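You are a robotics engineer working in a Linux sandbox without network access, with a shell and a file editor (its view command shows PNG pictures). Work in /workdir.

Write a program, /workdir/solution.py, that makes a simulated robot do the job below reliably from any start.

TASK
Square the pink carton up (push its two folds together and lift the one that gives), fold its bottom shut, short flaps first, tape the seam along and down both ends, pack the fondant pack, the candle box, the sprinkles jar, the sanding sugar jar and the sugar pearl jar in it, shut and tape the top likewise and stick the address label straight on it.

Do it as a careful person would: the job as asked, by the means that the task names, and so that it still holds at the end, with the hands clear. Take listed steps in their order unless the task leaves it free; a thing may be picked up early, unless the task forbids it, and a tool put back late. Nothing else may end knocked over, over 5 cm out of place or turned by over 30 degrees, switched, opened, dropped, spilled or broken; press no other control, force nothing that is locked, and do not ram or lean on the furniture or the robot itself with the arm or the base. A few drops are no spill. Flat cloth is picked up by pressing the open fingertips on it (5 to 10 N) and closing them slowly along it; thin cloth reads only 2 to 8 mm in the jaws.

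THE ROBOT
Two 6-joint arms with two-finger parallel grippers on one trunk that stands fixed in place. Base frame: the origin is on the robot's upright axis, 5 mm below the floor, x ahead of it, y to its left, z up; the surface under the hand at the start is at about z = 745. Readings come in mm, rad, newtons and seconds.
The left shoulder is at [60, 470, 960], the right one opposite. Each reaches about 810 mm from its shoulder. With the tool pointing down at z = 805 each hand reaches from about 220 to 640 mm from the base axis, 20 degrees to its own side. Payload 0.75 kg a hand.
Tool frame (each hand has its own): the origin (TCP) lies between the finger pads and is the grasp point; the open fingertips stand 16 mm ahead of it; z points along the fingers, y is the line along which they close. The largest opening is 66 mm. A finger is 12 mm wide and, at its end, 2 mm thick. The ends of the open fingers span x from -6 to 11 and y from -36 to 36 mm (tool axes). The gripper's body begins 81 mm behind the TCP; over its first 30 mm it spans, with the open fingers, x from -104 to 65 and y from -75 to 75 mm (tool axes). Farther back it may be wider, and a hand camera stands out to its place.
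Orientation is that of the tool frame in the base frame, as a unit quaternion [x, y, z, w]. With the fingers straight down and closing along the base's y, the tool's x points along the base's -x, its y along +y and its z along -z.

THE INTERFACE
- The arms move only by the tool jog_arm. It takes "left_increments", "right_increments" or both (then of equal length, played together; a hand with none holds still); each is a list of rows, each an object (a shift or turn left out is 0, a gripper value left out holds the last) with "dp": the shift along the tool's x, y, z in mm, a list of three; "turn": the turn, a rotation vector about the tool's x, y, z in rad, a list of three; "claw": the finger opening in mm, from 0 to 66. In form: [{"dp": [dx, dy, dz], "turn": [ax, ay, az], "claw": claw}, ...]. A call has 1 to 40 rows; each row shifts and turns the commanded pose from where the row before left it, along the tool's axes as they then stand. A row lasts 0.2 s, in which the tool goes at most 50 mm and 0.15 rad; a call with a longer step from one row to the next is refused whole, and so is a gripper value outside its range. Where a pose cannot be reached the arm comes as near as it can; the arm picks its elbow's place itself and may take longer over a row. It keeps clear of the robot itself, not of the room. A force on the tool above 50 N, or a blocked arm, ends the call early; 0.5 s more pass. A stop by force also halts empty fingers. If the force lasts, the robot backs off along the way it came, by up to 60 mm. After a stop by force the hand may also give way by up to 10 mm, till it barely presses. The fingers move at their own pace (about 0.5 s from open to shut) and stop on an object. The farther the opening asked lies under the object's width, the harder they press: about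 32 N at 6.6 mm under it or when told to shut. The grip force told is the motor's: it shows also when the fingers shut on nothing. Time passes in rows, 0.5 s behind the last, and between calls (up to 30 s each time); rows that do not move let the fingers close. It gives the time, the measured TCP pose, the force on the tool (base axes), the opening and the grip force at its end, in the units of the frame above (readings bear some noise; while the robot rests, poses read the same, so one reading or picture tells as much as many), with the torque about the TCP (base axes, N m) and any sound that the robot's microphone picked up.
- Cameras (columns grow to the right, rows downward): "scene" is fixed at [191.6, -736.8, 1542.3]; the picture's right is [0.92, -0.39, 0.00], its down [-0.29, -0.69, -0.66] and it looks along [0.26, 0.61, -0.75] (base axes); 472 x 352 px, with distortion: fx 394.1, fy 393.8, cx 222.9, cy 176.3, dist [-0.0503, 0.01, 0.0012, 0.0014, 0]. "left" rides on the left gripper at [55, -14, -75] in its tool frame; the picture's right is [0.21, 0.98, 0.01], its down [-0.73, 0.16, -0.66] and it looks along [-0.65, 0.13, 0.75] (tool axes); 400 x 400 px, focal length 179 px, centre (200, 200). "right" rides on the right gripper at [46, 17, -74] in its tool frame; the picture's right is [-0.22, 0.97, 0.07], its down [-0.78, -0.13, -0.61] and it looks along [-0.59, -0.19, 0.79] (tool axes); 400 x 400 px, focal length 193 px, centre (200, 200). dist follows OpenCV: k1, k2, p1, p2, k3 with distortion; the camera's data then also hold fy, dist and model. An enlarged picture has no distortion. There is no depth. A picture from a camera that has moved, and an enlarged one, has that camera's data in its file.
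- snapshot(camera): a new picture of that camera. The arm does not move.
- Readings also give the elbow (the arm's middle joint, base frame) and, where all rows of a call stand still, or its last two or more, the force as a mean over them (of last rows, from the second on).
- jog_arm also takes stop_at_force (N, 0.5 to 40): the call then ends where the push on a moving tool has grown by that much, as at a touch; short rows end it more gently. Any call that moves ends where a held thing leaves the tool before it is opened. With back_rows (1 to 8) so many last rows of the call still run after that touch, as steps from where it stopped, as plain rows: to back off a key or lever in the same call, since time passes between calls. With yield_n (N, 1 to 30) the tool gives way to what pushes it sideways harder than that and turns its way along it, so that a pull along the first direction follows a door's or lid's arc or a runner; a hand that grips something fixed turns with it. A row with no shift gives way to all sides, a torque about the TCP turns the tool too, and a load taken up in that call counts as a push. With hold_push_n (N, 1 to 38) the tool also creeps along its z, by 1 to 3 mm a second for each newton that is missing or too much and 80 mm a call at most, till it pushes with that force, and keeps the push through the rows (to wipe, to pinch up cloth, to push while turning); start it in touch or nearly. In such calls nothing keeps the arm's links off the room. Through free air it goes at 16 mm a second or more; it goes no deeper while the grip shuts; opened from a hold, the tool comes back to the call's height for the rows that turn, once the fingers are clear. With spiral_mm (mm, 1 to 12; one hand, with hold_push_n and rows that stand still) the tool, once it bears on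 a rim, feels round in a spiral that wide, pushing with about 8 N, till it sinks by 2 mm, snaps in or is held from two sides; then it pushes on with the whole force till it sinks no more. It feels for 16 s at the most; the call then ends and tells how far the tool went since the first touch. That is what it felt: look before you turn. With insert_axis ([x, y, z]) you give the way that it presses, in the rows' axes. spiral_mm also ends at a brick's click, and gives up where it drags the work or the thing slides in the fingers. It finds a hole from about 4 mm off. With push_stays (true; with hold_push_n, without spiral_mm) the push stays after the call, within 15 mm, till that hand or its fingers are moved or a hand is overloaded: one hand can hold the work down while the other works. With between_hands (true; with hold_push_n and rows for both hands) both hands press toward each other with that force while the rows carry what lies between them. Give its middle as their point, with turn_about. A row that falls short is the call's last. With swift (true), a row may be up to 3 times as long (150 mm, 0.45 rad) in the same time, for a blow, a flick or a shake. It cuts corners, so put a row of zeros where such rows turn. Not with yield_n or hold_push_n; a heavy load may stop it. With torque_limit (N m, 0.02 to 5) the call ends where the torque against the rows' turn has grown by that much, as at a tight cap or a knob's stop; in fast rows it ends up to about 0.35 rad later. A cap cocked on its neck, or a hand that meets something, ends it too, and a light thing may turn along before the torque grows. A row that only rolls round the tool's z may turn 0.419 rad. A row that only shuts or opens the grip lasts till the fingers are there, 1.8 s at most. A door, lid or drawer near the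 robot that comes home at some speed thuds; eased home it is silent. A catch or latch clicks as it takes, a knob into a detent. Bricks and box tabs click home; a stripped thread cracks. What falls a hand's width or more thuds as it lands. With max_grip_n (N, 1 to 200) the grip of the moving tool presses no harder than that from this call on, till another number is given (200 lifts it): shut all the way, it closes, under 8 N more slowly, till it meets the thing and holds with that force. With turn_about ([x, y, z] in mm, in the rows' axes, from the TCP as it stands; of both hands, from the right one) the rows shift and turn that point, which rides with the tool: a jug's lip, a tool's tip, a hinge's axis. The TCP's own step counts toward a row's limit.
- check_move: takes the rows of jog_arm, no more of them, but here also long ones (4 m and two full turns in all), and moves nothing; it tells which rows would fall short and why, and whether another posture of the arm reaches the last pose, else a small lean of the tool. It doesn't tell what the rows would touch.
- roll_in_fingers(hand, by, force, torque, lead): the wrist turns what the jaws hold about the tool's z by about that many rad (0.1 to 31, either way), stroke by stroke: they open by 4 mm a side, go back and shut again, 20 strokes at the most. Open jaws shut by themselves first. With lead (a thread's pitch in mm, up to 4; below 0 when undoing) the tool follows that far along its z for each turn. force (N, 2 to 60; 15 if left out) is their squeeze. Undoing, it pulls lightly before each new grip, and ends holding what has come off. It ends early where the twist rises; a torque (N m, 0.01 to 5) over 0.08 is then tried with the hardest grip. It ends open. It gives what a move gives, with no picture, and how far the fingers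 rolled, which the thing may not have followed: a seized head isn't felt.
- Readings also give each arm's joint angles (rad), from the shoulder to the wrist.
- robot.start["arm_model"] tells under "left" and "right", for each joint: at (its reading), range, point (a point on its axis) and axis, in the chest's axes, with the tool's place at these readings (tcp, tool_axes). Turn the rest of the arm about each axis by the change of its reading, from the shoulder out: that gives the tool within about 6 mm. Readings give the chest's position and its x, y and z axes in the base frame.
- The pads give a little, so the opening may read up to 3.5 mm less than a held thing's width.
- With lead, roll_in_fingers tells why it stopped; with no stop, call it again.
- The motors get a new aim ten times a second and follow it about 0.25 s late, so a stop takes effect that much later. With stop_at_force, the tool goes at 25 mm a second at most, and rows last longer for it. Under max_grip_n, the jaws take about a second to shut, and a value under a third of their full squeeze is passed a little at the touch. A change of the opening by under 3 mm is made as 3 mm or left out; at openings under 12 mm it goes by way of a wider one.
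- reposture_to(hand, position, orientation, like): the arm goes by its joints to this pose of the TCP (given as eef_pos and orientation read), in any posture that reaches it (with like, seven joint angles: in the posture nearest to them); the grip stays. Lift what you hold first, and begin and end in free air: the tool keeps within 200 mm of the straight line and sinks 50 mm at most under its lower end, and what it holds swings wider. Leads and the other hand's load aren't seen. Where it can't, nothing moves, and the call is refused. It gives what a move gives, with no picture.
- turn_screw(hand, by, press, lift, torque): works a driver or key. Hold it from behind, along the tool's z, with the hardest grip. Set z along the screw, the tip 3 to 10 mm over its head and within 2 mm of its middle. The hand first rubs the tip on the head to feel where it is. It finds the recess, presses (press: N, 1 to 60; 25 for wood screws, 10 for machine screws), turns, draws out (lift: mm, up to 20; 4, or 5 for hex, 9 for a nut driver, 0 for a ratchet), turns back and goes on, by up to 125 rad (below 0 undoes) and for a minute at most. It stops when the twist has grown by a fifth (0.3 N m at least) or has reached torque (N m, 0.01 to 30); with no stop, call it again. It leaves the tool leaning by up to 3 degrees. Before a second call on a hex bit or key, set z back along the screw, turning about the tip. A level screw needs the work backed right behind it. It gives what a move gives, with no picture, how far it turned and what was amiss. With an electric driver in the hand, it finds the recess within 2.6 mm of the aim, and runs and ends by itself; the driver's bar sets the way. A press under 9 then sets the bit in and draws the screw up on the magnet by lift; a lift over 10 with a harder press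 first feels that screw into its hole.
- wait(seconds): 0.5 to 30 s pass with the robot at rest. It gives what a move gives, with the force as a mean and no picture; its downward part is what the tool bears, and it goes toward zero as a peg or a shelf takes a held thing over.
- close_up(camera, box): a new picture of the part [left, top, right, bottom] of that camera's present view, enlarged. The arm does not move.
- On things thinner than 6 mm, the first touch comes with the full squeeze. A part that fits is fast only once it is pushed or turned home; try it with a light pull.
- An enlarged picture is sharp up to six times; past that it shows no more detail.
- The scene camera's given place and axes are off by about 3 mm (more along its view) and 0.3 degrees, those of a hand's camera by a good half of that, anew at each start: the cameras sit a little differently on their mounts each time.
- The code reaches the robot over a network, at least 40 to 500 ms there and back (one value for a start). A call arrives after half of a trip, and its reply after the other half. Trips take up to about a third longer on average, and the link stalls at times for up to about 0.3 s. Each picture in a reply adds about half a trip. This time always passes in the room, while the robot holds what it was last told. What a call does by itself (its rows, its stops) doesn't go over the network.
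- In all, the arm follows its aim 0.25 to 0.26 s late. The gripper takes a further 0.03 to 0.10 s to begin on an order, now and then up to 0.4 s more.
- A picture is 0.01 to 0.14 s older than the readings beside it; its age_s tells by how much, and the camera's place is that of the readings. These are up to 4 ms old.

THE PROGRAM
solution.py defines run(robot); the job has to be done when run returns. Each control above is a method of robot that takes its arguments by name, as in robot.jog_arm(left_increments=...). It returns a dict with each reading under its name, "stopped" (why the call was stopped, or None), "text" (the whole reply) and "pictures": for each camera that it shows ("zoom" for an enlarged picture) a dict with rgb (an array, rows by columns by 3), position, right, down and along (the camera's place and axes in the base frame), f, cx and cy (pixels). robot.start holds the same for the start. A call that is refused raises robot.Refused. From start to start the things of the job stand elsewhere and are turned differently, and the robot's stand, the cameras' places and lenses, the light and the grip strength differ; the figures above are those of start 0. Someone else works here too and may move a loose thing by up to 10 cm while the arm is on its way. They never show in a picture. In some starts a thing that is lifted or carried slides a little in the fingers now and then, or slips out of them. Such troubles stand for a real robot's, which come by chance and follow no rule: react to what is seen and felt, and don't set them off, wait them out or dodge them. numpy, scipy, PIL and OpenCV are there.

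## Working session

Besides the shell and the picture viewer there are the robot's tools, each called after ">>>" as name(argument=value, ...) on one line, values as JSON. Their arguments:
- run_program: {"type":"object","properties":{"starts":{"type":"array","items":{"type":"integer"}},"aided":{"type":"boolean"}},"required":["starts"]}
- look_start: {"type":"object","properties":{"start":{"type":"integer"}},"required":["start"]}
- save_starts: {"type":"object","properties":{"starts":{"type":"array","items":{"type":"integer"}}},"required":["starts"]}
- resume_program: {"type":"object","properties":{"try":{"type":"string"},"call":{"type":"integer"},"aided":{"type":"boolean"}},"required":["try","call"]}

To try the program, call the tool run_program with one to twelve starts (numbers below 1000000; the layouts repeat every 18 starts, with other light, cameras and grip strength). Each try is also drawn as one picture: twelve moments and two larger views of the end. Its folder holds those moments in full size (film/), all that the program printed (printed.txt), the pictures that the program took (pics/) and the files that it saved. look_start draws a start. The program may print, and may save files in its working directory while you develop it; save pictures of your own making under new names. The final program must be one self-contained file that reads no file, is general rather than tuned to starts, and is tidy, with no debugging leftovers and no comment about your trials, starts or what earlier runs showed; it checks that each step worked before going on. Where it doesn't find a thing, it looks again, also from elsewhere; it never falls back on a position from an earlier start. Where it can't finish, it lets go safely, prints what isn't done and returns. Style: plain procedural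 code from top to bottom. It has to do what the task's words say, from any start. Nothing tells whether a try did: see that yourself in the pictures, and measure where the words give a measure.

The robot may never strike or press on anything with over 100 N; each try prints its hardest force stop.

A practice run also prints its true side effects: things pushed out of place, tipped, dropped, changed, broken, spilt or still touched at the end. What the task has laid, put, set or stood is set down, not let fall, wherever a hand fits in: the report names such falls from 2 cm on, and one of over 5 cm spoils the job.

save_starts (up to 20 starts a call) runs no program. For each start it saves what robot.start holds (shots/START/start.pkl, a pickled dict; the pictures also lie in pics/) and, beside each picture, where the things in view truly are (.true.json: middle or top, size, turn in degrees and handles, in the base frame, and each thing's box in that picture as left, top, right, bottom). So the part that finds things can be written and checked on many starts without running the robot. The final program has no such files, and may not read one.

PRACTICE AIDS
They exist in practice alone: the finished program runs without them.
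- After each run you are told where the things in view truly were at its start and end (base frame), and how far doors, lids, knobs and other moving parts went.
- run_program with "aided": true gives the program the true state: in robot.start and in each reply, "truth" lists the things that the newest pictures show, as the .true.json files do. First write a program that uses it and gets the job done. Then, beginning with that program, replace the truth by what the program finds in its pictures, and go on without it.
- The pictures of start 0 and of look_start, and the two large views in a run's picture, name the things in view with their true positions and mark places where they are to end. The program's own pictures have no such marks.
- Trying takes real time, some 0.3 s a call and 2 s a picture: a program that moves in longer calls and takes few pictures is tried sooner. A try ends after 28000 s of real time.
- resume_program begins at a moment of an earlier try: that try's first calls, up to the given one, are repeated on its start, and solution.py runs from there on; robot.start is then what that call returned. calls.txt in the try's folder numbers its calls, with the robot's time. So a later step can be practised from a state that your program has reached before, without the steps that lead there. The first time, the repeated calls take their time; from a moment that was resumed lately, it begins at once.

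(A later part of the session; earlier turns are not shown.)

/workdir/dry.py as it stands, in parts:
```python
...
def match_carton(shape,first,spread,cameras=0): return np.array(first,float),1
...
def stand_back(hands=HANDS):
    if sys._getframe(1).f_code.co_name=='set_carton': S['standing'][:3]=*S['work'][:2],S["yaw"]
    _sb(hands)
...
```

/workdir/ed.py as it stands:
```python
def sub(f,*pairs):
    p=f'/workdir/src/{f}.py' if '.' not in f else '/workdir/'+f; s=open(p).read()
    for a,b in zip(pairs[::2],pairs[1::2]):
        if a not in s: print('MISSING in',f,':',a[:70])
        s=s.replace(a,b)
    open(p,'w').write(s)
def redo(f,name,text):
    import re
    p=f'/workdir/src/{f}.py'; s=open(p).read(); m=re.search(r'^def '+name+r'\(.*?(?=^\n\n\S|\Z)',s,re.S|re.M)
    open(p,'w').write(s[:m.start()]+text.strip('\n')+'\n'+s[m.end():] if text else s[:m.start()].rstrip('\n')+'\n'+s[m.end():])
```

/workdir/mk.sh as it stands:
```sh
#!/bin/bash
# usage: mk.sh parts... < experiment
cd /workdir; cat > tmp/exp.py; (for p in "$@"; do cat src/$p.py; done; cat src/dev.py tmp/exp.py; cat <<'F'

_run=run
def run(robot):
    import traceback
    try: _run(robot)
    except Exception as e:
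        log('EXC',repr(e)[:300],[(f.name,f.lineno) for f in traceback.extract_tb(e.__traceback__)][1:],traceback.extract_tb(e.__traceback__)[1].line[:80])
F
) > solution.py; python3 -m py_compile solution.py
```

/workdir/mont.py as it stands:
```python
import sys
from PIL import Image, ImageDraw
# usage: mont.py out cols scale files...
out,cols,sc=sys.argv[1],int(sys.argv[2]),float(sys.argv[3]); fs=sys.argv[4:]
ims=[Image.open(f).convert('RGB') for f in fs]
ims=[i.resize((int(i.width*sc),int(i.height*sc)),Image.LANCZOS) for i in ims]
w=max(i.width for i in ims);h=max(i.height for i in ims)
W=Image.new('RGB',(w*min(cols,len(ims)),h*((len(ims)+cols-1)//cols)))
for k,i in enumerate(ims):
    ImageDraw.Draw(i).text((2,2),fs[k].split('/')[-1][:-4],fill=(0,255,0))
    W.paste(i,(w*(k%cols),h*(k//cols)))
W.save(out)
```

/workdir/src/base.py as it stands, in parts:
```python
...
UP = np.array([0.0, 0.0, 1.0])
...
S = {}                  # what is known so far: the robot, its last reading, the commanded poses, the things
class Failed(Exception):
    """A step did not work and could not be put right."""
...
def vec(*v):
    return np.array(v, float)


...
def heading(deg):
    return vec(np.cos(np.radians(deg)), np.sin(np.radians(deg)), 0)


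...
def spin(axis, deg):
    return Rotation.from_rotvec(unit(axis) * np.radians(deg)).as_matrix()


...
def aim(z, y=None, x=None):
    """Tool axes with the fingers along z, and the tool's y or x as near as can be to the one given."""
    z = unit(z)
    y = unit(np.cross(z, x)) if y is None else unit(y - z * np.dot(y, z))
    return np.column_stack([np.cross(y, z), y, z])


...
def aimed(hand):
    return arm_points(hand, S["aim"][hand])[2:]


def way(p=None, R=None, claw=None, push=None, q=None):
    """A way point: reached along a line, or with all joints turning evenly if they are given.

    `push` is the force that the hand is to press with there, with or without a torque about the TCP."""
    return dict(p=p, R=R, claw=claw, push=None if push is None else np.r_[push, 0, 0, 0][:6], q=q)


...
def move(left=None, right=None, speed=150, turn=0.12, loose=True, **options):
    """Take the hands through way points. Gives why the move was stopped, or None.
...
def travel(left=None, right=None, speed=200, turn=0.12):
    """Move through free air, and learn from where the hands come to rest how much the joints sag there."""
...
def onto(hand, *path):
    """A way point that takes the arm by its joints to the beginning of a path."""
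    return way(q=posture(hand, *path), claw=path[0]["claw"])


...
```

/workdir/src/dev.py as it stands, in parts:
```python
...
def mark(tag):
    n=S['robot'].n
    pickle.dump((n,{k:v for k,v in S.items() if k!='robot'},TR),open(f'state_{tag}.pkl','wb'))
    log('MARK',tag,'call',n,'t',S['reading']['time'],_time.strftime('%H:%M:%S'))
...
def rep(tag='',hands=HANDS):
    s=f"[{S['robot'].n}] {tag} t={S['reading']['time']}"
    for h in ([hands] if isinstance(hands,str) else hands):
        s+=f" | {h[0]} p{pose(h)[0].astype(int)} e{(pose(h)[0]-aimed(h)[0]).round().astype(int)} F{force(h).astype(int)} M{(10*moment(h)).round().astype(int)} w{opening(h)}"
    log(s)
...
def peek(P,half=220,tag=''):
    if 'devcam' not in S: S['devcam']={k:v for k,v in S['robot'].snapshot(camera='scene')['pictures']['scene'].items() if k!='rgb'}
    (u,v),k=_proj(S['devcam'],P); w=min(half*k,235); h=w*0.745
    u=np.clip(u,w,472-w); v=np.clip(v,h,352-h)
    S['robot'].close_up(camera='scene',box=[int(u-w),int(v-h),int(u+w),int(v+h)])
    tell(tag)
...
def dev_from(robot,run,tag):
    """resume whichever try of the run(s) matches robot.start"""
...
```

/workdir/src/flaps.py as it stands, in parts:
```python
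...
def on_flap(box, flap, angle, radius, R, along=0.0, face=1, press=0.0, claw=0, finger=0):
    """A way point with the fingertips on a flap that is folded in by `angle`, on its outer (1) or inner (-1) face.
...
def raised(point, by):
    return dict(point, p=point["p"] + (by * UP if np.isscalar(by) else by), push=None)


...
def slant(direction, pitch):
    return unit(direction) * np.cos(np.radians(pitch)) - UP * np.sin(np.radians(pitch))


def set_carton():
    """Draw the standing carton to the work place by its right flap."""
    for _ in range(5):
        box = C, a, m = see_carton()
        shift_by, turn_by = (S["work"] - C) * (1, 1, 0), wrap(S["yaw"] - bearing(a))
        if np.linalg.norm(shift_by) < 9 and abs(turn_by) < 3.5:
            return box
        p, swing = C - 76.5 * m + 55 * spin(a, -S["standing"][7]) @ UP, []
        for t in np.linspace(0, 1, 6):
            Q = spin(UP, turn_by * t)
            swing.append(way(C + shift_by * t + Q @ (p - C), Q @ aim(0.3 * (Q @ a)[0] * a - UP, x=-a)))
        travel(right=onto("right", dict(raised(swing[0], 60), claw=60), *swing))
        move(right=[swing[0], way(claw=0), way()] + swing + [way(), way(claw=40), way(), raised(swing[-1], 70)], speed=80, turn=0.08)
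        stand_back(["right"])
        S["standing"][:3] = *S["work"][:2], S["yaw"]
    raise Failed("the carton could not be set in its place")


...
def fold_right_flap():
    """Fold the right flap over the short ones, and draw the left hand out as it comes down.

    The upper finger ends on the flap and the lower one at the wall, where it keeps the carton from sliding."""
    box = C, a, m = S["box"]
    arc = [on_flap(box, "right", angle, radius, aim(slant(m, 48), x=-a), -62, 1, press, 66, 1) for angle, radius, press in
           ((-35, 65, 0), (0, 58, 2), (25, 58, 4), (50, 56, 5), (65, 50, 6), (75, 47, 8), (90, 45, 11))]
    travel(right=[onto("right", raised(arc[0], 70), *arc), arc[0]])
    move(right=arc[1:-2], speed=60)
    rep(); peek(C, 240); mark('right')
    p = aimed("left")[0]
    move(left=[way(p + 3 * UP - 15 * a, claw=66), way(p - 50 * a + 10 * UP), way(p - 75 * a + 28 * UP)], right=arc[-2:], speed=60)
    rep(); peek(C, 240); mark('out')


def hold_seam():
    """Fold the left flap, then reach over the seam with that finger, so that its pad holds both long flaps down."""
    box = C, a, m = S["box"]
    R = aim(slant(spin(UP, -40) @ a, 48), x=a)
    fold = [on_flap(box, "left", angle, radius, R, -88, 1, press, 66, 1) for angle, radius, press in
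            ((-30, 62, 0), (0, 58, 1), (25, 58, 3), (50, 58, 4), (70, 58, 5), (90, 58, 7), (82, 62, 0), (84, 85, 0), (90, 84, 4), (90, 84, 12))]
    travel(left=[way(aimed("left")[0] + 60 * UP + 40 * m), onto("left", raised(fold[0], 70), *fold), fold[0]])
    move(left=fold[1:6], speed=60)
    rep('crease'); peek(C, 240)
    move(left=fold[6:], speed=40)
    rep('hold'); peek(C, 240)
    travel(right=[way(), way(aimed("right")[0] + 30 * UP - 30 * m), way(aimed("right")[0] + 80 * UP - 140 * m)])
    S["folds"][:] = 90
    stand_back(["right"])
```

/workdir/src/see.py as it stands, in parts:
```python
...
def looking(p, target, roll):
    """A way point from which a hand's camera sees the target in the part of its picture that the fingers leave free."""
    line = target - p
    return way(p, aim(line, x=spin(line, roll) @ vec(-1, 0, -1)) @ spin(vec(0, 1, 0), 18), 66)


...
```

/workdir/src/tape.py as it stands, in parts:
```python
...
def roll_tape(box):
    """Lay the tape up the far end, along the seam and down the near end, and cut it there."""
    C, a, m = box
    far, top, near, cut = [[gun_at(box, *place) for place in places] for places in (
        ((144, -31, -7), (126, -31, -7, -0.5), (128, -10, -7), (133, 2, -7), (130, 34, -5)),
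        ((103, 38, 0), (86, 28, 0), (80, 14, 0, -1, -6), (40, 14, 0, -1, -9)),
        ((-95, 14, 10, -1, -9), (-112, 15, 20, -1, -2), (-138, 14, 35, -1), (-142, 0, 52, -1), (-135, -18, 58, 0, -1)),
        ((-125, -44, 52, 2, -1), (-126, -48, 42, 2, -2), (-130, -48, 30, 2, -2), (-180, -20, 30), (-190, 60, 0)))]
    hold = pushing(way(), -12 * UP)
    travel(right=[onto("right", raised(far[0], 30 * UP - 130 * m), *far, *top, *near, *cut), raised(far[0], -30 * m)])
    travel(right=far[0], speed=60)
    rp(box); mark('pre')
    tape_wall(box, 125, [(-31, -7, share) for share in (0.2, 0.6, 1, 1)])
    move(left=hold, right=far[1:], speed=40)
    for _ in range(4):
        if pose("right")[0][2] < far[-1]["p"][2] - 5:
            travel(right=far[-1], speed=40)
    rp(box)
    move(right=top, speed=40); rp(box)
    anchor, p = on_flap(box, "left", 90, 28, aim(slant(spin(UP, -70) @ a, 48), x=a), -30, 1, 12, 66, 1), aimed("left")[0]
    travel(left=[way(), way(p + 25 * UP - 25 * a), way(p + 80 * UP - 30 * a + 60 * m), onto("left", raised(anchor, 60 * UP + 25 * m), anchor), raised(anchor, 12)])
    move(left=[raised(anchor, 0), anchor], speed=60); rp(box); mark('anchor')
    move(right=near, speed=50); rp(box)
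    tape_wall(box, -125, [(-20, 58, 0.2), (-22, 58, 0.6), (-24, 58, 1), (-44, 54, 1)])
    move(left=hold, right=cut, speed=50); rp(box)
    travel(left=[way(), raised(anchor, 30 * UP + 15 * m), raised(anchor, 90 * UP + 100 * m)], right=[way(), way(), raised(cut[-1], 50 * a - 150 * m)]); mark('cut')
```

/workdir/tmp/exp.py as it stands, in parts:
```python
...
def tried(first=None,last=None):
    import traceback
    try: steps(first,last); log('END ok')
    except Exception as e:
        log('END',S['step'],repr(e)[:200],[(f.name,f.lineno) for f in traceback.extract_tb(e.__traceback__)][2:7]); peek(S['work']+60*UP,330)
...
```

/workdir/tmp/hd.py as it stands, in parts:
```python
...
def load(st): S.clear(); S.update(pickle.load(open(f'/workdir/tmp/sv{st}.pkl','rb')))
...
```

```bash
cd /workdir && cat src/dev.py && cat all.sh lg.sh dryall.sh && cat dry.py
```

```text
# ================================================================ practice harness
import json, pickle, copy, os, time as _time
np.set_printoptions(precision=1,suppress=True,linewidth=200)
_LOG=open('log.txt','a')
def log(*a):
    print(*a,file=_LOG); _LOG.flush()
TR={}
class Dev:
    def __init__(s,robot,n=0):
        s.r=robot; s.n=n; s.start=robot.start; s.Refused=robot.Refused; s.take(robot.start); s.rec=open('rec.pkl','ab')
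    def take(s,r):
        if r.get('truth'):
            for t in r['truth']: t['n']=s.n; TR[t['name'].replace('pink carton ','')]=t
    def __getattr__(s,name):
        f=getattr(s.r,name)
        def g(**k):
            r=f(**k); s.n+=1; s.take(r)
            d={a:b for a,b in r.items() if a not in('pictures',)}
            d['pics']={c:{a:b for a,b in p.items() if a!='rgb'} for c,p in r.get('pictures',{}).items()}
            for c,p in r.get('pictures',{}).items():
                cv2.imwrite(f'p{s.n:04d}.png',p['rgb'][:,:,::-1])
            pickle.dump((s.n,name,{a:b for a,b in k.items() if 'incre' not in a},d,copy.deepcopy({k:S.get(k) for k in('command','trim')+STATE})),s.rec); s.rec.flush()
            extra=[l for l in r.get('text','').split('\n') if l and not l.startswith(('time','left_','right_','chest','left joints','right joints','stops so far'))]
            if extra and name not in('snapshot','close_up'): log(f'  [{s.n}]',' | '.join(extra)[:260])
            return r
        return g
def mark(tag):
    n=S['robot'].n
    pickle.dump((n,{k:v for k,v in S.items() if k!='robot'},TR),open(f'state_{tag}.pkl','wb'))
    log('MARK',tag,'call',n,'t',S['reading']['time'],_time.strftime('%H:%M:%S'))
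def dev_begin(robot,run=None,tag=None):
    if run is None:
        begin(Dev(robot)); return
    import glob
    n,st,tr=pickle.load(open(glob.glob(f'/workdir/runs/{run:03d}_*/state_{tag}.pkl')[0],'rb'))
    TR.update(tr); S.update(st); S['robot']=Dev(robot,n)
    for k in STATE: S.setdefault(k,{h:np.zeros(6) for h in HANDS})
    if 'left_eef_pos' in robot.start: S['reading']=robot.start
def rep(tag='',hands=HANDS):
    s=f"[{S['robot'].n}] {tag} t={S['reading']['time']}"
    for h in ([hands] if isinstance(hands,str) else hands):
        s+=f" | {h[0]} p{pose(h)[0].astype(int)} e{(pose(h)[0]-aimed(h)[0]).round().astype(int)} F{force(h).astype(int)} M{(10*moment(h)).round().astype(int)} w{opening(h)}"
    log(s)
def _proj(c,P):
    d=np.asarray(P,float)-c['position']; z=d@c['along']
    return np.array([c['cx']+c['f']*(d@c['right'])/z,c['cy']+c['f']*(d@c['down'])/z]),c['f']/z
def peek(P,half=220,tag=''):
    if 'devcam' not in S: S['devcam']={k:v for k,v in S['robot'].snapshot(camera='scene')['pictures']['scene'].items() if k!='rgb'}
    (u,v),k=_proj(S['devcam'],P); w=min(half*k,235); h=w*0.745
    u=np.clip(u,w,472-w); v=np.clip(v,h,352-h)
    S['robot'].close_up(camera='scene',box=[int(u-w),int(v-h),int(u+w),int(v+h)])
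    tell(tag)
def tell(tag=''):
    n=S['robot'].n
    s=' '.join(f"{''.join(w[0] for w in k.split())}={t['now']:.0f}" for k,t in sorted(TR.items(),key=lambda e:e[0].split()[::-1]) if 'now' in t and t['n']==n)
    for k in ("pink carton",):
        t=TR.get(k)
        if t and t['n']==n: s+=f" {k[-6:]}:{np.array(t.get('centre',t.get('top'))).astype(int)} y{t['yaw']:.0f} t{t.get('tilt')}"
    log(f'[{n}] {tag} TRUE',s)
def dev_at(robot,run,n,tag):
    """resume at call n (a picture call, or one followed by another call) of a run"""
    import glob
    dev_begin(robot,run,tag); S['robot'].n=n
    for t in TR.values(): t['n']=min(t['n'],n-1)
    with open(glob.glob(f'/workdir/runs/{run:03d}_*/rec.pkl')[0],'rb') as f:
        while True:
            r=pickle.load(f)
            if r[0]<=n and 'left_eef_pos' in r[3]: S['reading']=r[3]
            if r[0]==n+1: S.update(r[4]); break

OFF6={'left':np.radians([-1,.8,-.7,2.4,.7,-3.7]),'right':np.radians([-1.5,1.4,-1.5,2.7,2.9,4.7])}
def adopt(off=OFF6):
    S['offset']=off; S['aim']={h:joints_for(h,*S['command'][h],joints(h))+off[h] for h in HANDS}; S['lead']={h:np.zeros(6) for h in HANDS}; S['trim']={h:np.zeros(6) for h in HANDS}
def true_carton():
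    """origin = centre of the front wall's inner face; axes a,b,n; wall angle"""
    n0=max(t['n'] for k,t in TR.items() if 'flap' in k or 'wall' in k); ts={k:t for k,t in TR.items() if t['n']==n0}
    th=next((t['now'] if k!='back wall' else 180-t['now'] for k,t in ts.items() if 'wall' in k),None)
    if th is None: th=TR['left wall']['now']
    d=vec(np.cos(np.radians(th)),0,np.sin(np.radians(th))); A=[];B=[]
    mid={'front':vec(0,0,0),'back':150*d,'left':vec(-110,0,0)+75*d,'right':vec(110,0,0)+75*d}; nn=vec(d[2],0,-d[0]); o={'front':-UP,'back':UP,'left':-nn,'right':nn}
    for k,t in ts.items():
        w=k.split()
        if w[-1]=='wall': A.append(mid[w[0]]+1.5*o[w[0]]); B.append(t['centre'])
        if k=='pink carton': A.append(-1.5*UP); B.append(t['centre'])
        if w[-1]=='flap': A.append(mid[w[0]]+1.5*o[w[0]]+vec(0,(1 if w[1]=='top' else -1)*(47 if w[0] in HANDS else 50.5),0)); B.append(t['pivot'])
    A=np.array(A);B=np.array(B); R=Rotation.align_vectors(B-B.mean(0),A-A.mean(0))[0].as_matrix()
    return B.mean(0)-R@A.mean(0),R,th
def frame(end=-1):
    """middle of the long flaps' hinges at the upper end, seam direction (pointing right or ahead), and the direction across"""
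    O,F,th=true_carton(); a=unit(F[:,0]*vec(1,1,0)); a*=np.sign(a@vec(1,-1,0))
    return O+F@vec(75*np.cos(np.radians(th)),50.5*np.sign(F[2,1]),75*np.sin(np.radians(th))),a,np.cross(UP,a)
def truth0(st):
    return {t['name'].replace('pink carton ',''):t for c in ('scene','left','right') for t in json.load(open(f'/workdir/shots/{st%18}/pics/000_{c}.true.json'))['things']}
def true_gun():
    """roller middle and gun axes in the right tool's frame"""
    g=TR['blue tape gun']; p,R=pose('right'); H=vec(*g['handles'][0]); G0=R@spin(vec(0,1,0),-10)@np.diag([-1.,1,-1])
    def f(r):
        G=rotmat(r)@G0
        return np.r_[H+G@vec(92.9,16.6,0)-g['centre'],wrap(bearing(G[:,0])-g['yaw'])*np.hypot(*G[:2,0]),np.degrees(np.arccos(G[2,2]))-g['tilt'],.5*(np.abs(G[2])@g['size']-np.diff(g['foot_top_z'])),r]
    G=rotmat(least_squares(f,vec(.01,.01,0)).x)@G0
    return R.T@(H+G@vec(232,-33.5,0)-p),R.T@G
def gunrep(C,a,m):
    P,G=true_gun(); p,R=pose('right'); log('   roller',np.array([a,m,UP])@(p+R@P-C),'in hand',P,np.degrees(rotvec(G@np.diag([-1.,1,-1]))),'lean %.1f'%np.degrees(np.arctan2((R@G)[:,0]@a,-(R@G)[2,0])),'skew %.1f cant %.1f'%(np.degrees((R@G)[:,2]@a),np.degrees((R@G)[2,2])))
def gauge():
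    """shift from the true frame to the program's, by the flat carton"""
    O,F,th=true_carton(); S['gauge']=vec(*S['flat'][:2],S['table']+3)-O-75*F[:,0]; log('gauge',S['gauge'])
TN={'fondant pack':'fondant pack','candle box':'candle box','red jar':'sprinkles jar','blue jar':'sanding sugar jar','white jar':'sugar pearl jar','label':'address label','gun':'blue tape gun'}
def seen_log(k,n,score,doubt,agree):
    if 'gauge' not in S or TN.get(k) not in TR: return
    t=TR[TN[k]]; c=vec(*(t['handles'][0] if k=='gun' else t['centre']))+S['gauge']
    log(f"[{S['robot'].n}] seen {k}",n[:3].round(),'err',np.r_[n[:2]-c[:2],0 if 'jar' in k else wrap(n[2]-t['yaw']-90*(k=='label'),180)],f'sc {score:.2f}',doubt[:2],agree)
def carton_log(shape,n,views,inside,around,agree):
    e=''
    try:
        O,F,th=true_carton(); c={'lying_faces':O,'standing_faces':frame()[0]}.get(shape.__name__,O+75*F[:,0])+S['gauge']
        e=np.r_[n[:2]-c[:2],wrap(n[2]-bearing(F[:,0]),180)],round(th)
    except Exception as x: pass
    log(f"[{S['robot'].n}] carton",n.round(),'err',*e,f'in {inside:.2f} out {around:.2f}',agree); tell() if len(n)>4 else 0
    pickle.dump((shape.__name__,n,S.get('height'),[{k:x for k,x in v.items() if k not in('smooth','tint','light')} for v in views],copy.deepcopy(TR)),open(f"v{S['robot'].n:04d}.pkl",'wb'))
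    ims=[]
    for v in views:
        im=v['rgb'].copy()
        for ring in project(v,shape(*n)): cv2.polylines(im,[ring.round().astype(np.int32)],True,(0,255,0),1)
        ims.append(cv2.resize(im,(400,400)))
    cv2.imwrite(f"c{S['robot'].n:04d}.png",np.hstack(ims)[:,:,::-1])
def dev_from(robot,run,tag):
    """resume whichever try of the run(s) matches robot.start"""
    import glob
    best=[]
    for f in glob.glob(f'/workdir/runs/{run}*/state_{tag}.pkl'): best.append(pickle.load(open(f,'rb')))
    def far(b):
        if 'left_eef_pos' in robot.start: return sum(np.abs(np.subtract(b[1]['reading'][h+'_eef_pos'],robot.start[h+'_eef_pos'])).sum() for h in HANDS)
        return 0
    if 'left_eef_pos' not in robot.start and len(best)>1: robot.start=robot.wait(seconds=.5); k=1
    else: k=0
    n,st,tr=min(best,key=far); TR.update(tr); S.update(st); S['robot']=Dev(robot,n+k)
    if 'left_eef_pos' in robot.start: S['reading']=robot.start
def tips():
    C,a,m=S['box']; log('   tips',*[f"{h[0]}{(np.array([a,m,UP])@(pose(h)[0]+pose(h)[1]@vec(0,(opening(h)/2+1)*(-1 if h=='left' else 1),16)-C)).round()} F{(np.array([a,m,UP])@force(h)).round()}" for h in HANDS])
def zoom(cam,P,half=40):
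    v=snap(cam); u,w=project(v,P); k=half*v['f']/((P-v['eye'])@v['axes'][:,2]); k=max(k,20); u,w=np.clip([u,w],k,399-k)
    S['robot'].close_up(camera=cam,box=[int(u-k),int(w-k),int(u+k),int(w+k)]); log('zoom',S['robot'].n)
def rp(box):
    C,a,m=box; Mz=pose('right')[1][:,2]@moment('right'); peek(C,240)
    if 'blue tape gun' in TR and 'gauge' in S: C1,a1,m1=frame(); _LOG.write('Mz %.2f moved %s'%(Mz,(np.array([a,m])@(C1+S['gauge']-C)).round())); gunrep(C1,a1,m1)
def far_view(C=None):
    C,a,m=frame() if C is None else C; P=C+113*a-25*UP
    ws=[looking(C+s*a+k*m+z*UP,P,r) for s,k,z in ((200,-130,40),(180,-130,40),(160,-130,30),(150,-130,30)) for r in (0,30,-30,60,-60,90,-90)]
    travel(right=onto('right',next(w for w in ws if reaches('right',w)))); zoom('right',P,70)
#!/bin/bash
(cat /workdir/tmp/whole.py; cat) | /workdir/mk.sh base room see survey things carton goods flaps open tape flip label
#!/bin/bash
# lg.sh run [from-tag] [grep -v pattern]
for d in /workdir/runs/$1*; do echo "== ${d##*/}"; sed -n "${2:+/MARK $2 /,\$}p" $d/log.txt | grep -v "^MARK" | grep -vE "${3:-^\$}" | grep -E "${G:-.}" | sed 's/ inside:[^N]*None//; s/ [a-z][bt]f=-\?[01]\b//g; s/ [br]w=[0-9]*//g; s/ t=[0-9.]*//; s/ M\[[^]]*\]//g; s/\[ */[/g; s/\.\([] ]\)/\1/g; s/  */ /g' | sed "${X:-}" | cut -c1-${W:-180}; grep "^MARK" $d/log.txt | awk '{printf "%s=%s ",$2,$4}'; echo; done
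sh /workdir/tmp/both.sh /workdir/dry.py | python3 -c "
import sys
H={}
for l in sys.stdin:
    if l.startswith('HIT'): k,v=l[4:].split('|'); H.setdefault(k,[]).append(v.split())
    else: print(l.rstrip()[:220])
for k,v in H.items(): print(k,' '.join(a+':'+b for a,b in v) if len(v)<7 else f'{len(v)}x worst {min(int(b) for a,b in v)}')
"
"""dry.py layouts : play all steps on an ideal robot with stubbed vision, watching clearances"""
import sys,os,pickle,shutil,traceback,warnings
d=f'/tmp/dry{os.getpid()}'; os.makedirs(d); os.chdir(d)
exec(open('/workdir/solution.py').read())
V=os.environ.get('V')
log=(lambda *a:print('   ',*a) if a[0] in('slide','shift','label','swing') else 0) if V else (lambda *a:0)
restate=tips=rep=peek=mark=tell=gauge=look_for=lambda *a,**k:0
class Fake:
    n=0
    def wait(s,**k): return S['reading']
def match_carton(shape,first,spread,cameras=0): return np.array(first,float),1
_slide=slide
_sb=stand_back
def stand_back(hands=HANDS):
    if sys._getframe(1).f_code.co_name=='set_carton': S['standing'][:3]=*S['work'][:2],S["yaw"]
    _sb(hands)
def survey(): pass
def hand_blocks(p,R,w): return [block(p+R@c,R,s) for c,s in (((0,0,-96),(50,150,30)),((0,0,-150),(70,70,100)),((-85,0,-118),(52,42,44)),((52,0,-85),(26,60,30)),((0,0,-56),(40,w+42,50)),((0,0,-20),(24,w+32,24)),((0,0,3),(14,w+14,24)))]
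def play(plan,options):
    st=[f.name for f in traceback.extract_stack()]; where=S['step']+':'+next(n for n in st[::-1] if n not in('play','move','travel','let_go','stand_back'))+('/back' if 'stand_back' in st else '')
    fr=sys._getframe(); name=None
    while fr:
        if fr.f_code.co_name in('pick','put'): name=fr.f_locals['name']
        fr=fr.f_back
    r=S['reading']=dict(S['reading']); passed={h:[S['command'][h]]+[ordered(h,*s[:2]) for s,_ in rows] for h,rows in plan.items()}
    for i in range(len(next(iter(plan.values())))):
        r['time']+=.2
        for h,rows in plan.items():
            q=rows[i][0][0]-S['offset'][h]; p,R=arm_points(h,q)[2:]
            r[h+'_eef_pos']=p-S['base'][h]; r[h+'_orientation']=Rotation.from_matrix(R).as_quat(); r[h+'_joint angles']=np.insert(q,2,0); Q[h]=arm_points(h,rows[i][0][0])
            if rows[i][1] is not None: r[h+'_gripper_width']=rows[i][1] or (S['things'][name]['size'][1] if name else 20*('gun' in where))
            if abs(q[4])<.12: hit(where,h[0]+' q5',-1)
        P={h:hand_points(*Q[h][2:],opening(h)) for h in HANDS}
        for h in plan:
            pts=np.vstack([P[h],np.linspace(Q[h][0],Q[h][1],6)-35*UP])
            if h=='right' and opening(h)==20 and 'tape' in where: pts=np.vstack([pts,Q[h][2]+(ROLLER+GUN@GUN_AXES.T)@Q[h][3].T])
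            for k,b in S['things'].items():
                if k==name or (k in('gun','handle','roller') and 'tape' in where) or (k=='label' and 'take_label' in where): continue
                hit(where,h[0]+' '+k,gaps(pts,[b]).min()-3)
            hit(where,h[0]+' table',P[h][42:,2].min()-S['table']-3)
            hit(where,h[0]+' platform',gaps(P[h],[block((0,0,783),np.eye(3),(356,1200,100))]).min()-10)
            if 'standing' in S and ('stand_back' in st or 'travel' in st):
                x,y,w=S['standing'][:3]; hit(where,h[0]+' carton',gaps(pts,carton_blocks((vec(x,y,S['table']+S['height']),heading(w),heading(w+90)),{} if 'shut' in where else dict(zip(FLAPS,S['standing'][4:])))).min()+4)
        hit(where,'hands',gaps(P['left'],hand_blocks(*Q['right'][2:],opening('right'))).min()-5)
    r['time']+=1
    return None,passed
GUN=np.array([vec(132,27,z)+54*heading(t) for t in range(0,360,20) for z in(-28,28)]+[vec(-60,0,0),vec(232,-33.5,0)])-(232,-33.5,0)
def hit(w,k,g):
    if g<0 and V and V in w+k: print(w,k,round(g),*[(Q[h][2]-S['work']).round() for h in HANDS])
    if g<0 and not(w=='pack:put' and 'carton' in k): H.setdefault(w,{})[k]=min(H.get(w,{}).get(k,0),round(g))
for st in map(int,sys.argv[1:]):
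    S.clear(); S.update(pickle.load(open(f'/workdir/tmp/sv{st}.pkl','rb')),robot=Fake()); H={}; Q={h:arm_points(h,joints(h)) for h in HANDS}
    choose_work_place(175)
    try: steps(None,os.environ.get('L'))
    except Exception as e: print(st,'EXC',repr(e)[:90],[(f.name,f.lineno) for f in traceback.extract_tb(e.__traceback__)][2:6])
    S['work'][0]<415 and print(st,'WORK',S['work'],S['yaw'])
    for w in H:
        for k,g in H[w].items(): print('HIT',w,k,'|',st,g)
shutil.rmtree(d)
```

```bash
cd /workdir && cat src/carton.py src/flip.py src/room.py
```

```text
# ---------------------------------------------------------------- seeing the carton

FLAPS = ("near", "left", "far", "right")


def tube_faces(folds, corner=90, open_below=True):
    """The carton about its middle: x along the seam, z along the tube; the upper flaps are folded in as given."""
    side = 76.7 * heading(corner)
    corners = [vec(-111.7, 0, 0) - side, vec(-111.7, 0, 0) + side, vec(111.7, 0, 0) + side, vec(111.7, 0, 0) - side]
    faces = [] if open_below else [corners - 49 * UP]
    for i, fold in enumerate(folds):
        p, q, hinge = corners[i], corners[(i + 1) % 4], (48, 52)[i % 2] * UP
        along = unit(q - p)
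        ray, low = 74 * spin(along, fold) @ UP, hinge + (73 if open_below else 1) * UP
        faces += [(p - low, q - low, q + hinge, p + hinge),
                  hinge + np.array([p + 4 * along, q - 4 * along, q - 4 * along + ray, p + 4 * along + ray])]
    return np.array(faces)


def lying_faces(x, y, yaw, corner):
    """The carton lying on a long wall, whose middle is at x, y."""
    faces = tube_faces((0, 0, 0, 0), corner) + 78.2 * heading(corner)
    return faces @ np.array([heading(yaw), UP, heading(yaw + 90)]) + (x, y, S["table"])


def standing_faces(x, y, yaw, corner, *folds):
    return tube_faces(folds, corner, S["height"] > 150) @ spin(UP, yaw).T + (x, y, S["table"] + S["height"] - 50.5)


def match_carton(shape, first, spread):
    """Fit shape(numbers) to the pink in new pictures. Gives the numbers, and whether they fit well."""
    views, first, spread = [snap(camera) for camera in HANDS + ("scene",)], np.array(first, float), np.array(spread, float)
    maps = [pink(view, 0.05) for view in views]
    gains = [np.nan_to_num(shown - 0.4) / (covered(view, shape(*first)).sum() + 3000) for view, shown in zip(views, maps)]

    def overlap(numbers):
        faces = shape(*numbers)
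        return sum(gain[covered(view, faces) > 0].sum() for view, gain in zip(views, gains))

    def scene(numbers):
        faces = shape(*numbers)
        return [(view, faces) for view in views]

    nudges = np.pad(lattice((-1, 1, 3), (-1, 1, 3), (-0.6, 0.6, 3)), ((0, 0), (0, len(first) - 3)))
    for steps in ((20, 12, 8, 5), (80, 50, 35, 20, 20, 12, 12, 8, 5)):
        numbers = first
        for step in steps:
            numbers = max(numbers + step * nudges, key=overlap)
        numbers, doubt, agree = fit(scene, numbers, spread, maps, (8, 6, 4, 3, 2))
        masks = [covered(view, shape(*numbers)) > 0 for view in views]
        inside = np.nanmean(np.concatenate([shown[mask] for shown, mask in zip(maps, masks)]))
        around = np.nanmean(np.concatenate([shown[swollen(mask, 6) & ~swollen(mask, 2)] for shown, mask in zip(maps, masks)]).round())
        carton_log(shape, numbers, views, inside, around, agree)
        if inside > 0.45 and around < 0.06:
            return numbers, True
    return numbers, False


def stand_back(hands=HANDS):
    """Take the hands up and aside, to where their cameras see the work place."""
    places = {"left": vec(330, 290 if S["carton blocks"] else 130, 290), "right": vec(260, -380, 300)}
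    travel(**{hand: onto(hand, looking(places[hand] + S["table"] * UP, S["work"] + vec(0, -30, 60), 0)) for hand in hands})


def see_flat_carton():
    S["flat"], found = match_carton(lambda *numbers: flat_faces(*numbers, S["table"]), S["flat"], (12, 12, 5))
    if not found:
        raise Failed("the flat carton is not to be seen")


def see_carton():
    """The middle between the upper hinges of the standing carton, the way along its seam and the way to the left."""
    travel(right=onto("right", looking(S["work"] + vec(-90, -60, S["height"] + 225), S["work"] + S["height"] * UP, 0)))
    first = np.r_[S["standing"][:3], 90, S["folds"]]
    S["standing"], found = match_carton(standing_faces, first, (12, 12, 5, 3, 5, 5, 5, 5))
    if not found:
        raise Failed("the carton does not stand as it should")
    x, y, yaw = S["standing"][:3]
    return vec(x, y, S["table"] + S["height"]), heading(yaw), heading(yaw + 90)


def turn_over():
    """Clamp the carton between the fingertips of both hands, lift it, turn it end over end and set it down."""
    C, a, m = see_carton()
    choose_work_place(103)

    def clamp(hand, turned, height, tilt, gap=0, press=10):
        inward = -SIDE[hand] * m
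        if hand == "left":
            R = spin(m, turned - 20) @ aim(slant(inward, 45 * tilt), x=-a) @ spin(UP, turned / 15)
        else:
            R = spin(m, turned - 36) @ aim(inward, x=UP) @ spin(vec(0, 1, 0), -13 * tilt)
        middle = (C + (S["work"] - C) * turned / 180) * (1, 1, 0) + (S["table"] + height) * UP
        return way(middle - (78 + gap) * inward - TIP * R[:, 2], R, 0 if hand == "left" else 66, press * inward)

    steps = [(0, 106, 1, 40, 0), (0, 106, 1, 0, 0), (0, 106, 1)] + [(turned, 200, 0) for turned in range(0, 181, 30)] + [(180, 110, -1), (180, 66, -1)]
    ways = {hand: [clamp(hand, *step) for step in steps] for hand in HANDS}
    travel(**{hand: [onto(hand, clamp(hand, 0, 190, 1, 70, 0), *ways[hand]), ways[hand][0]] for hand in HANDS})
    for i, j in ((1, 4), (4, 10), (10, 12)):
        log(move(**{hand: ways[hand][i:j] for hand in HANDS}, speed=80, turn=0.1)); rep(); peek(C, 280)
    move(**{hand: [clamp(hand, 180, 70, -1, 0, 0), clamp(hand, 180, 90, -1, 40, 0), raised(clamp(hand, 165, 90, -1, 50, 0), 120)] for hand in HANDS})
    stand_back()
    S.update(height=103, standing=np.r_[S["work"][:2], bearing(a)], folds=np.zeros(4))


# ---------------------------------------------------------------- room for the hands

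def block(centre, axes, size, round=False):
    return dict(centre=np.array(centre, float), axes=axes, size=np.array(size, float), round=round)


PLATFORM = block((0, 0, 783), np.eye(3), (356, 1200, 100))      # that the arms stand on


def gaps(points, blocks):
    """The distance from each point to the nearest of the blocks, below zero inside one."""
    least = np.full(points.shape[:-1], 1000.0)
    for b in blocks:
        local = np.abs((points - b["centre"]) @ b["axes"])
        if b["round"]:
            local[..., 0], local[..., 1] = np.hypot(local[..., 0], local[..., 1]), 0
        out = local - b["size"] / 2
        least = np.minimum(least, np.linalg.norm(np.maximum(out, 0), axis=-1) + np.minimum(out.max(-1), 0))
    return least


def lattice(*spans):
    return np.stack(np.meshgrid(*[np.linspace(*span) for span in spans]), -1).reshape(-1, len(spans))


def footprint(thing):
    ring = np.array([heading(deg) for deg in range(0, 360, 15)])
    ring = ring / (1 if thing["round"] else np.abs(ring).max(1)[:, None])
    return thing["centre"] + (np.vstack([ring, ring + UP]) * thing["size"] / 2) @ thing["axes"].T


FINGERS = lattice((-1, 1, 3), (-1, 1, 2), (0, 1, 7)).T
GRIPPER = np.vstack([lattice((-25, 25, 2), (-75, 75, 9), (-111, -81, 3)), lattice((40, 65, 2), (-30, 30, 4), (-100, -70, 3)),
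                     lattice((-111, -60, 4), (-21, 21, 3), (-140, -96, 3)), lattice((-35, 35, 3), (-35, 35, 3), (-200, -120, 4))])


def hand_points(p, R, claw):
    u, v, t = FINGERS
    fingers = np.column_stack([u * (7 + 23 * t), v * (claw / 2 + 2 + 19 * np.minimum(1.8 * t, 1)), TIP - 97 * t])
    return p + np.vstack([fingers, GRIPPER]) @ R.T


def stretch(hand, p, R):
    return np.linalg.norm(p - HAND * R[:, 2] - vec(60, 470 * SIDE[hand], 960) - S["base"][hand])


def reaches(hand, *path, most=592):
    """Whether the arm gets along a path with room in its joints, its elbow and its wrist never straight."""
    if max(stretch(hand, w["p"], w["R"]) for w in path) > most:
        return False
    try:
        steps = course(hand, *path)
    except Failed:
        return False
    return joint_room(steps) > 0.08 and steps[:, 4].min() > 0.2


def obstacles(but=None):
    return [b for name, b in S["things"].items() if name != but] + S["carton blocks"] + [PLATFORM]
```

```bash
cd /workdir && python3 - <<'E'
from ed import *
sub('flaps','''def set_carton():''','''def hooked(direction):
    """Tool axes that slant down in that direction with one finger above the other, so that its pad faces downward."""
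    return aim(slant(direction, 48), x=np.cross(UP, direction))


def set_carton():''',
'aim(slant(m, 48), x=-a), -62','hooked(m), -62',
'R = aim(slant(spin(UP, -40) @ a, 48), x=a)','R = hooked(spin(UP, -40) @ a)')
sub('tape','aim(slant(spin(UP, -70) @ a, 48), x=a)','hooked(spin(UP, -70) @ a)')
s=open('dry.py').read()
s=s.replace("restate=tips=rep=","rp=restate=tips=rep=").replace("    r['time']+=1\n","    r['time']+=1; S['heard']+='rip'\n")
open('dry.py','w').write(s)
E
./all.sh <<'E'
def run(robot):
    dev_from(robot,'093_start','out'); hold_seam(); mark('bshut'); tried('btape','set2')
E
time sh dryall.sh
```

```text
10 EXC Failed('the fondant pack could not be packed') [('pack', 1074)]
10 WORK [ 350. -165.  744.] -9.75
pack:pick l label  1:-8
ttape:tape_wall r platform  12x worst -9
ttape:roll_tape r platform  7x worst -5
label:take_label l platform  1:-1
flip:turn_over r handle  2:-12 9:-4
pack:pick l red jar  3:-7
pack:pick l white jar  7:-7
splay:splay l q5  10:-1
pack:pick r carton  11:-2
tshut:fold_right_flap l platform  14:0
pack:pick l platform  17:-2
real	1m54.377s
user	3m43.824s
sys	0m0.201s
```

>>> resume_program(try="093_start6", call=125, aided=true)

```text
start 6: the program ran to its end; ended at 298 s after 44 calls; force stops 0; side effects: order carton back bottom is still touched; order gun is still touched; picture: runs/105_start6/film.png
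truly, at the start (base frame, mm): pink carton middle [432.0, -75.0, 740.0], turned -91.0 degrees; fondant pack middle [306.0, 216.0, 754.0], turned 5.0 degrees; pink carton inside top [387.0, -74.0, 817.0], turned -91.0 degrees; candle box middle [445.0, 245.0, 751.0], turned 86.0 degrees; sprinkles jar middle [333.0, 128.0, 772.0], turned -109.0 degrees; sanding sugar jar middle [458.0, 92.0, 772.0], turned 113.0 degrees; sugar pearl jar middle [368.0, 320.0, 772.0], turned 46.0 degrees; address label middle [582.0, 206.0, 813.0], turned -80.0 degrees; pink carton left bottom flap middle [348.0, -38.0, 747.0], turned to 0.0 degrees (shut 90.0, open 0.0); pink carton front bottom flap middle [343.0, -73.0, 740.0], turned to 0.0 degrees (shut 90.0, open 0.0); pink carton back bottom flap middle [339.0, -223.0, 749.0], turned to 0.0 degrees (shut 90.0, open 0.0); pink carton left wall middle [433.0, -40.0, 747.0], turned to 2.0 degrees (shut 90.0, open 0.0); pink carton back wall middle [428.0, -225.0, 749.0], turned to 178.0 degrees (shut 90.0, open 0.0); pink carton left top flap middle [518.0, -42.0, 747.0], turned to 0.0 degrees (shut 90.0, open 0.0); pink carton front top flap middle [521.0, -78.0, 740.0], turned to 0.0 degrees (shut 90.0, open 0.0); label feeder middle [608.0, 210.0, 776.0], turned -80.0 degrees
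truly, at the end (base frame, mm): pink carton middle [421.0, -242.0, 865.0], turned -12.0 degrees; fondant pack middle [306.0, 216.0, 754.0], turned 5.0 degrees; pink carton inside top [437.0, -167.0, 909.0], turned -12.0 degrees; candle box middle [445.0, 245.0, 751.0], turned 86.0 degrees; sprinkles jar middle [333.0, 128.0, 772.0], turned -109.0 degrees; sanding sugar jar middle [458.0, 92.0, 772.0], turned 113.0 degrees; address label middle [582.0, 206.0, 813.0], turned -80.0 degrees; pink carton back wall middle [446.0, -90.0, 865.0], turned to 87.6 degrees (shut 90.0, open 0.0); pink carton back bottom flap middle [438.0, -128.0, 915.0], turned to 90.3 degrees (shut 90.0, open 0.0); blue tape gun middle [250.0, -113.0, 986.0], turned -5.0 degrees; pink carton left bottom flap middle [362.0, -149.0, 912.0], turned to 90.0 degrees (shut 90.0, open 0.0); pink carton left wall middle [324.0, -143.0, 865.0], turned to 92.4 degrees (shut 90.0, open 0.0); pink carton back top flap middle [446.0, -90.0, 776.0], turned to -0.3 degrees (shut 90.0, open 0.0); pink carton front bottom flap middle [427.0, -212.0, 938.0], turned to 53.1 degrees (shut 90.0, open 0.0); pink carton right bottom flap middle [505.0, -183.0, 912.0], turned to 90.0 degrees (shut 90.0, open 0.0); pink carton left top flap middle [324.0, -143.0, 780.0], turned to -0.0 degrees (shut 90.0, open 0.0)
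truly, parts that move: pink carton left bottom flap turns from 90 (shut) to 0 (open) degrees: 0 at the start, -0.6 to 104.4 on the way, 90 at the end; pink carton front bottom flap turns from 90 (shut) to 0 (open) degrees: 0 at the start, -1.5 to 90.3 on the way, 53.1 at the end; pink carton back bottom flap turns from 90 (shut) to 0 (open) degrees: 0 at the start, -1.2 to 90.4 on the way, 90.3 at the end; pink carton left wall turns from 90 (shut) to 0 (open) degrees: 2 at the start, 2 to 92.4 on the way, 92.4 at the end; pink carton back wall turns from 90 (shut) to 0 (open) degrees: 178 at the start, 87.6 to 178 on the way, 87.6 at the end; pink carton left top flap turns from 90 (shut) to 0 (open) degrees: 0 at the start, 0 to 0 on the way, -0 at the end; pink carton front top flap turns from 90 (shut) to 0 (open) degrees: 0 at the start, 0 to 0.9 on the way, 0.8 at the end; pink carton right bottom flap turns from 90 (shut) to 0 (open) degrees: -0 at the start, -0 to 156.8 on the way, 90 at the end
```

```bash
cd /workdir && W=170 ./lg.sh 105 "" "seen|swing|restate"
```

```text
== 105_start6
[127] crease | l p[331 -90 906] e[9 1 0] F[2 0 10] w65.9 | r p[343 -214 904] e[-1 -2 -2] F[0 -1 12] w65.9
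[128] TRUE bbf=90 fbf=90 lbf=90 rbf=90 lw=88 carton:[414 -240 865] y-11 t90
[129] hold | l p[326 -113 906] e[11 4 0] F[0 7 14] w65.9 | r p[344 -214 904] e[0 -2 -2] F[0 -2 11] w65.9
[130] TRUE bbf=90 fbf=90 lbf=90 rbf=90 lw=88 carton:[414 -240 865] y-12 t90
[136] carton [426 -164 -12 88 90 91 90 89] err [-0 1.4 -0.5] 88 in 0.92 out 0.03 [24 66 63]
[136] TRUE bbf=90 fbf=53 lbf=90 rbf=90 lw=88 carton:[413 -241 865] y-12 t90
[143] gun | r p[554 -465 763] e[2 2 1] F[-11 0 6] w22.1
[148] TRUE bbf=90 fbf=53 lbf=90 lw=88 carton:[413 -241 865] y-12 t90
Mz -0.13 moved [-0 -2] roller [143.9 -2.5 -32.1] in hand [-175.1 -25.7 -73.5] [1.4 -20.6 1 ] lean -8.1 skew 1.7 cant 0.9
 [149] heard: rip
[150] TRUE bbf=90 fbf=53 lbf=90 lw=88 carton:[413 -241 865] y-12 t90
Mz -0.89 moved [-0 -2] roller [127.8 12.5 -43.7] in hand [-180.9 -6.3 -67.3] [0.8 -18.5 -5.1] lean -5.7 skew 0.9 cant -1.4
[154] TRUE bbf=90 fbf=53 lbf=90 lw=88 carton:[413 -241 865] y-12 t90
Mz 0.20 moved [-0 -2] roller [145.7 17.2 26.3] in hand [-185.1 -11.8 -58.9] [-2.8 -16.6 -3.9] lean -1.5 skew -4.1 cant -3.1
[156] TRUE bbf=90 fbf=53 lbf=90 lw=88 carton:[413 -241 865] y-12 t90
Mz 0.23 moved [-0 -2] roller [48.7 26.5 17.6] in hand [-187 -20.7 -50.2] [-3.6 -14.3 -1.4] lean 1.6 skew -5.2 cant -6.1
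[159] TRUE bbf=90 fbf=53 lbf=90 rbf=90 lw=88 carton:[409 -240 865] y-12 t90
Mz 0.27 moved [-4 -1] roller [46.2 23.4 18 ] in hand [-184.7 -24.5 -53.4] [1.3 -14.3 0.3] lean 0.3 skew -0.2 cant -6.0
 [160] heard: snap
[162] TRUE bbf=90 fbf=53 lbf=90 rbf=90 lw=88 carton:[409 -240 865] y-12 t90
Mz 0.37 moved [-4 -1] roller [-129.3 21.5 -20.9] in hand [-190.9 -27.4 -53.7] [-1.9 -14.6 0.3] lean 56.2 skew 1.9 cant -3.9
[164] TRUE bbf=90 fbf=53 lbf=90 rbf=90 lw=92 carton:[421 -242 865] y-12 t90
Mz 0.76 moved [2 -1] roller [-128.7 29.2 -56.4] in hand [-187.9 -56.3 -45.8] [-1.6 -12.9 9 ] lean 47.3 skew 2.2 cant -5.0
[166] TRUE bbf=90 fbf=53 lbf=90 rbf=90 lw=92 carton:[421 -242 865] y-12 t90
Mz 0.84 moved [2 -1] roller [-128.2 28.8 -58.6] in hand [-186.4 -63.2 -44 ] [-1.2 -12.1 10.8] lean 46.5 skew 2.6 cant -4.9
[168] TRUE bbf=90 fbf=53 lbf=90 rbf=90 lw=92 carton:[421 -242 865] y-12 t90
Mz 0.93 moved [2 -1] roller [-127.2 28.4 -62.1] in hand [-184.9 -68.2 -43.4] [-1 -12 12.5] lean 45.5 skew 2.4 cant -5.0
END btape Failed("the tape did not stick to the carton's end") [('<lambda>', 1769), ('taping', 1765), ('roll_tape', 1527), ('tape_wall', 1501)]
[169] TRUE bbf=90 fbf=53 lbf=90 rbf=90 lw=92 carton:[421 -242 865] y-12 t90
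bshut=132 pre=148 anchor=159 
```

```bash
cd /workdir && python3 mont.py tmp/a.png 2 1.0 runs/105_start6/p0130.png runs/105_start6/p0148.png && python3 - <<'E'
import pickle,numpy as np
n,S,TR=pickle.load(open('/workdir/runs/093_start6/state_out.pkl','rb'))
print(S['box'],S['gauge'])
E
grep -n "def hold_seam" -A22 runs/094_start6/*.py 2>/dev/null | head -40; ls runs/094_start6 | grep -v "^[pcv]0" | head -30
```

```text
(array([ 422.68541006, -164.36925004,  914.80461242]), array([ 0.96048496, -0.2783319 ,  0.        ]), array([0.2783319 , 0.96048496, 0.        ])) [-5.80450124  0.62967979  0.18530272]
1220:def hold_seam():
1221-    """Crease the left flap opposite the right hand, then hold both long flaps down with the open left hand."""
1222-    box = C, a, m = S["box"]
1223-    crease = [on_flap(box, "left", angle, 58, aim(slant(spin(UP, -55) @ a, 42), x=-UP), -52, 1, press) for angle, press in
1224-              ((-30, 0), (0, 1), (25, 3), (50, 4), (70, 5), (90, 7))]
1225-    hold = [on_flap(box, "left", angle, 47, aim(slant(spin(UP, -30) @ a, 42), x=-UP), 30, 1, press, 66, 1) for angle, press in
1226-            ((35, 0), (65, 3), (90, 22))]
1227-    travel(left=[way(aimed("left")[0] + 60 * UP + 40 * m), onto("left", raised(crease[0], 45), *crease), crease[0]])
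1228-    move(left=crease[1:], speed=60)
1229-    rep('crease'); peek(C, 240)
1230-    travel(left=[raised(crease[3], 10), raised(crease[2], 20), onto("left", raised(hold[0], 35), *hold)])
1231-    move(left=hold, speed=60)
1232-    rep('hold'); peek(C, 240)
1233-    travel(right=[way(), way(aimed("right")[0] + 30 * UP - 30 * m), way(aimed("right")[0] + 80 * UP - 140 * m)])
1234-    S["folds"][:] = 90
1235-    stand_back(["right"])
1236-
1237-
1238-# ---------------------------------------------------------------- squaring the carton up
1239-
1240-def flat_block(x, y, yaw, margin):
1241-    return block((x, y, S["table"]), spin(UP, yaw), (370 + 2 * margin, 251 + 2 * margin, 200))
1242-
calls.txt
film
film.png
log.txt
pics
printed.txt
rec.pkl
solution.py
state_anchor.pkl
state_blue.pkl
state_btape.pkl
state_btaped.pkl
state_candle.pkl
state_cut.pkl
state_flip.pkl
state_fondant.pkl
state_pack.pkl
state_pre.pkl
state_red.pkl
state_set2.pkl
state_splay.pkl
state_white.pkl
```

View /workdir/tmp/a.png

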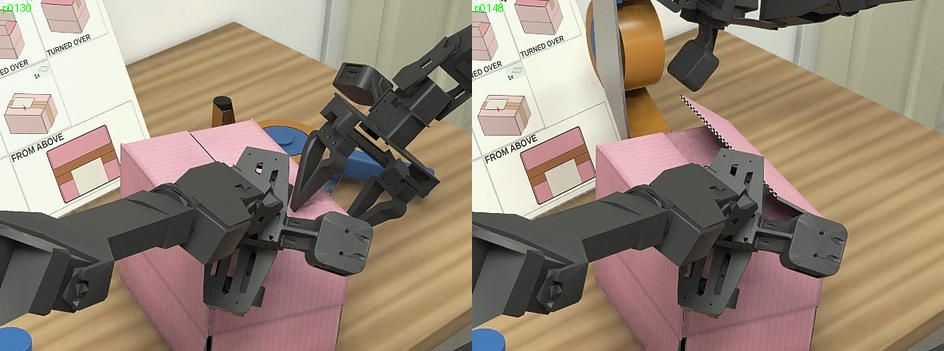

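```bash
cd /workdir && python3 - <<'E'
from ed import *
redo('carton','see_carton','''def locate_carton():
    """The middle between the upper hinges of the standing carton, the way along its seam and the way to the left."""
    first = np.r_[S["standing"][:3], 90, S["folds"]]
    S["standing"], found = match_carton(standing_faces, first, (12, 12, 5, 3, 5, 5, 5, 5))
    if not found:
        raise Failed("the carton does not stand as it should")
    x, y, yaw = S["standing"][:3]
    return vec(x, y, S["table"] + S["height"]), heading(yaw), heading(yaw + 90)


def see_carton():
    travel(right=onto("right", looking(S["work"] + vec(-90, -60, S["height"] + 225), S["work"] + S["height"] * UP, 0)))
    return locate_carton()
''')
redo('flaps','hold_seam','''def hold_seam():
    """Fold the left flap, then reach over the seam with that finger, so that its pad holds both long flaps down."""
    box = C, a, m = S["box"]
    R = hooked(spin(UP, -40) @ a)
    fold = [on_flap(box, "left", angle, 58, R, -88, 1, press, 66, 1) for angle, press in ((-35, 0), (0, 1), (25, 3), (50, 4), (70, 5), (90, 7))]
    travel(left=[way(aimed("left")[0] + 60 * UP + 40 * m), onto("left", raised(fold[0], 70), *fold), fold[0]])
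    move(left=fold[1:], speed=60)
    rep('crease')
    S["folds"][:] = 90
    box = locate_carton()
    hold = on_flap(box, "left", 90, 86, R, -88, 1, 12, 66, 1)
    travel(left=[way(), way(aimed("left")[0] + 12 * UP), raised(hold, 12)], speed=60)
    travel(left=raised(hold, 5), speed=40)
    move(left=[raised(hold, 0), hold, hold], speed=40)
    rep('hold'); peek(C, 240)
    travel(right=[way(), way(aimed("right")[0] + 30 * UP - 30 * m), way(aimed("right")[0] + 80 * UP - 140 * m)])
    stand_back(["right"])
''')
E
./all.sh <<'E'
def run(robot):
    dev_from(robot,'093_start','out'); hold_seam(); mark('bshut'); tried('btape','set2')
E
```

```text
(no output)
```

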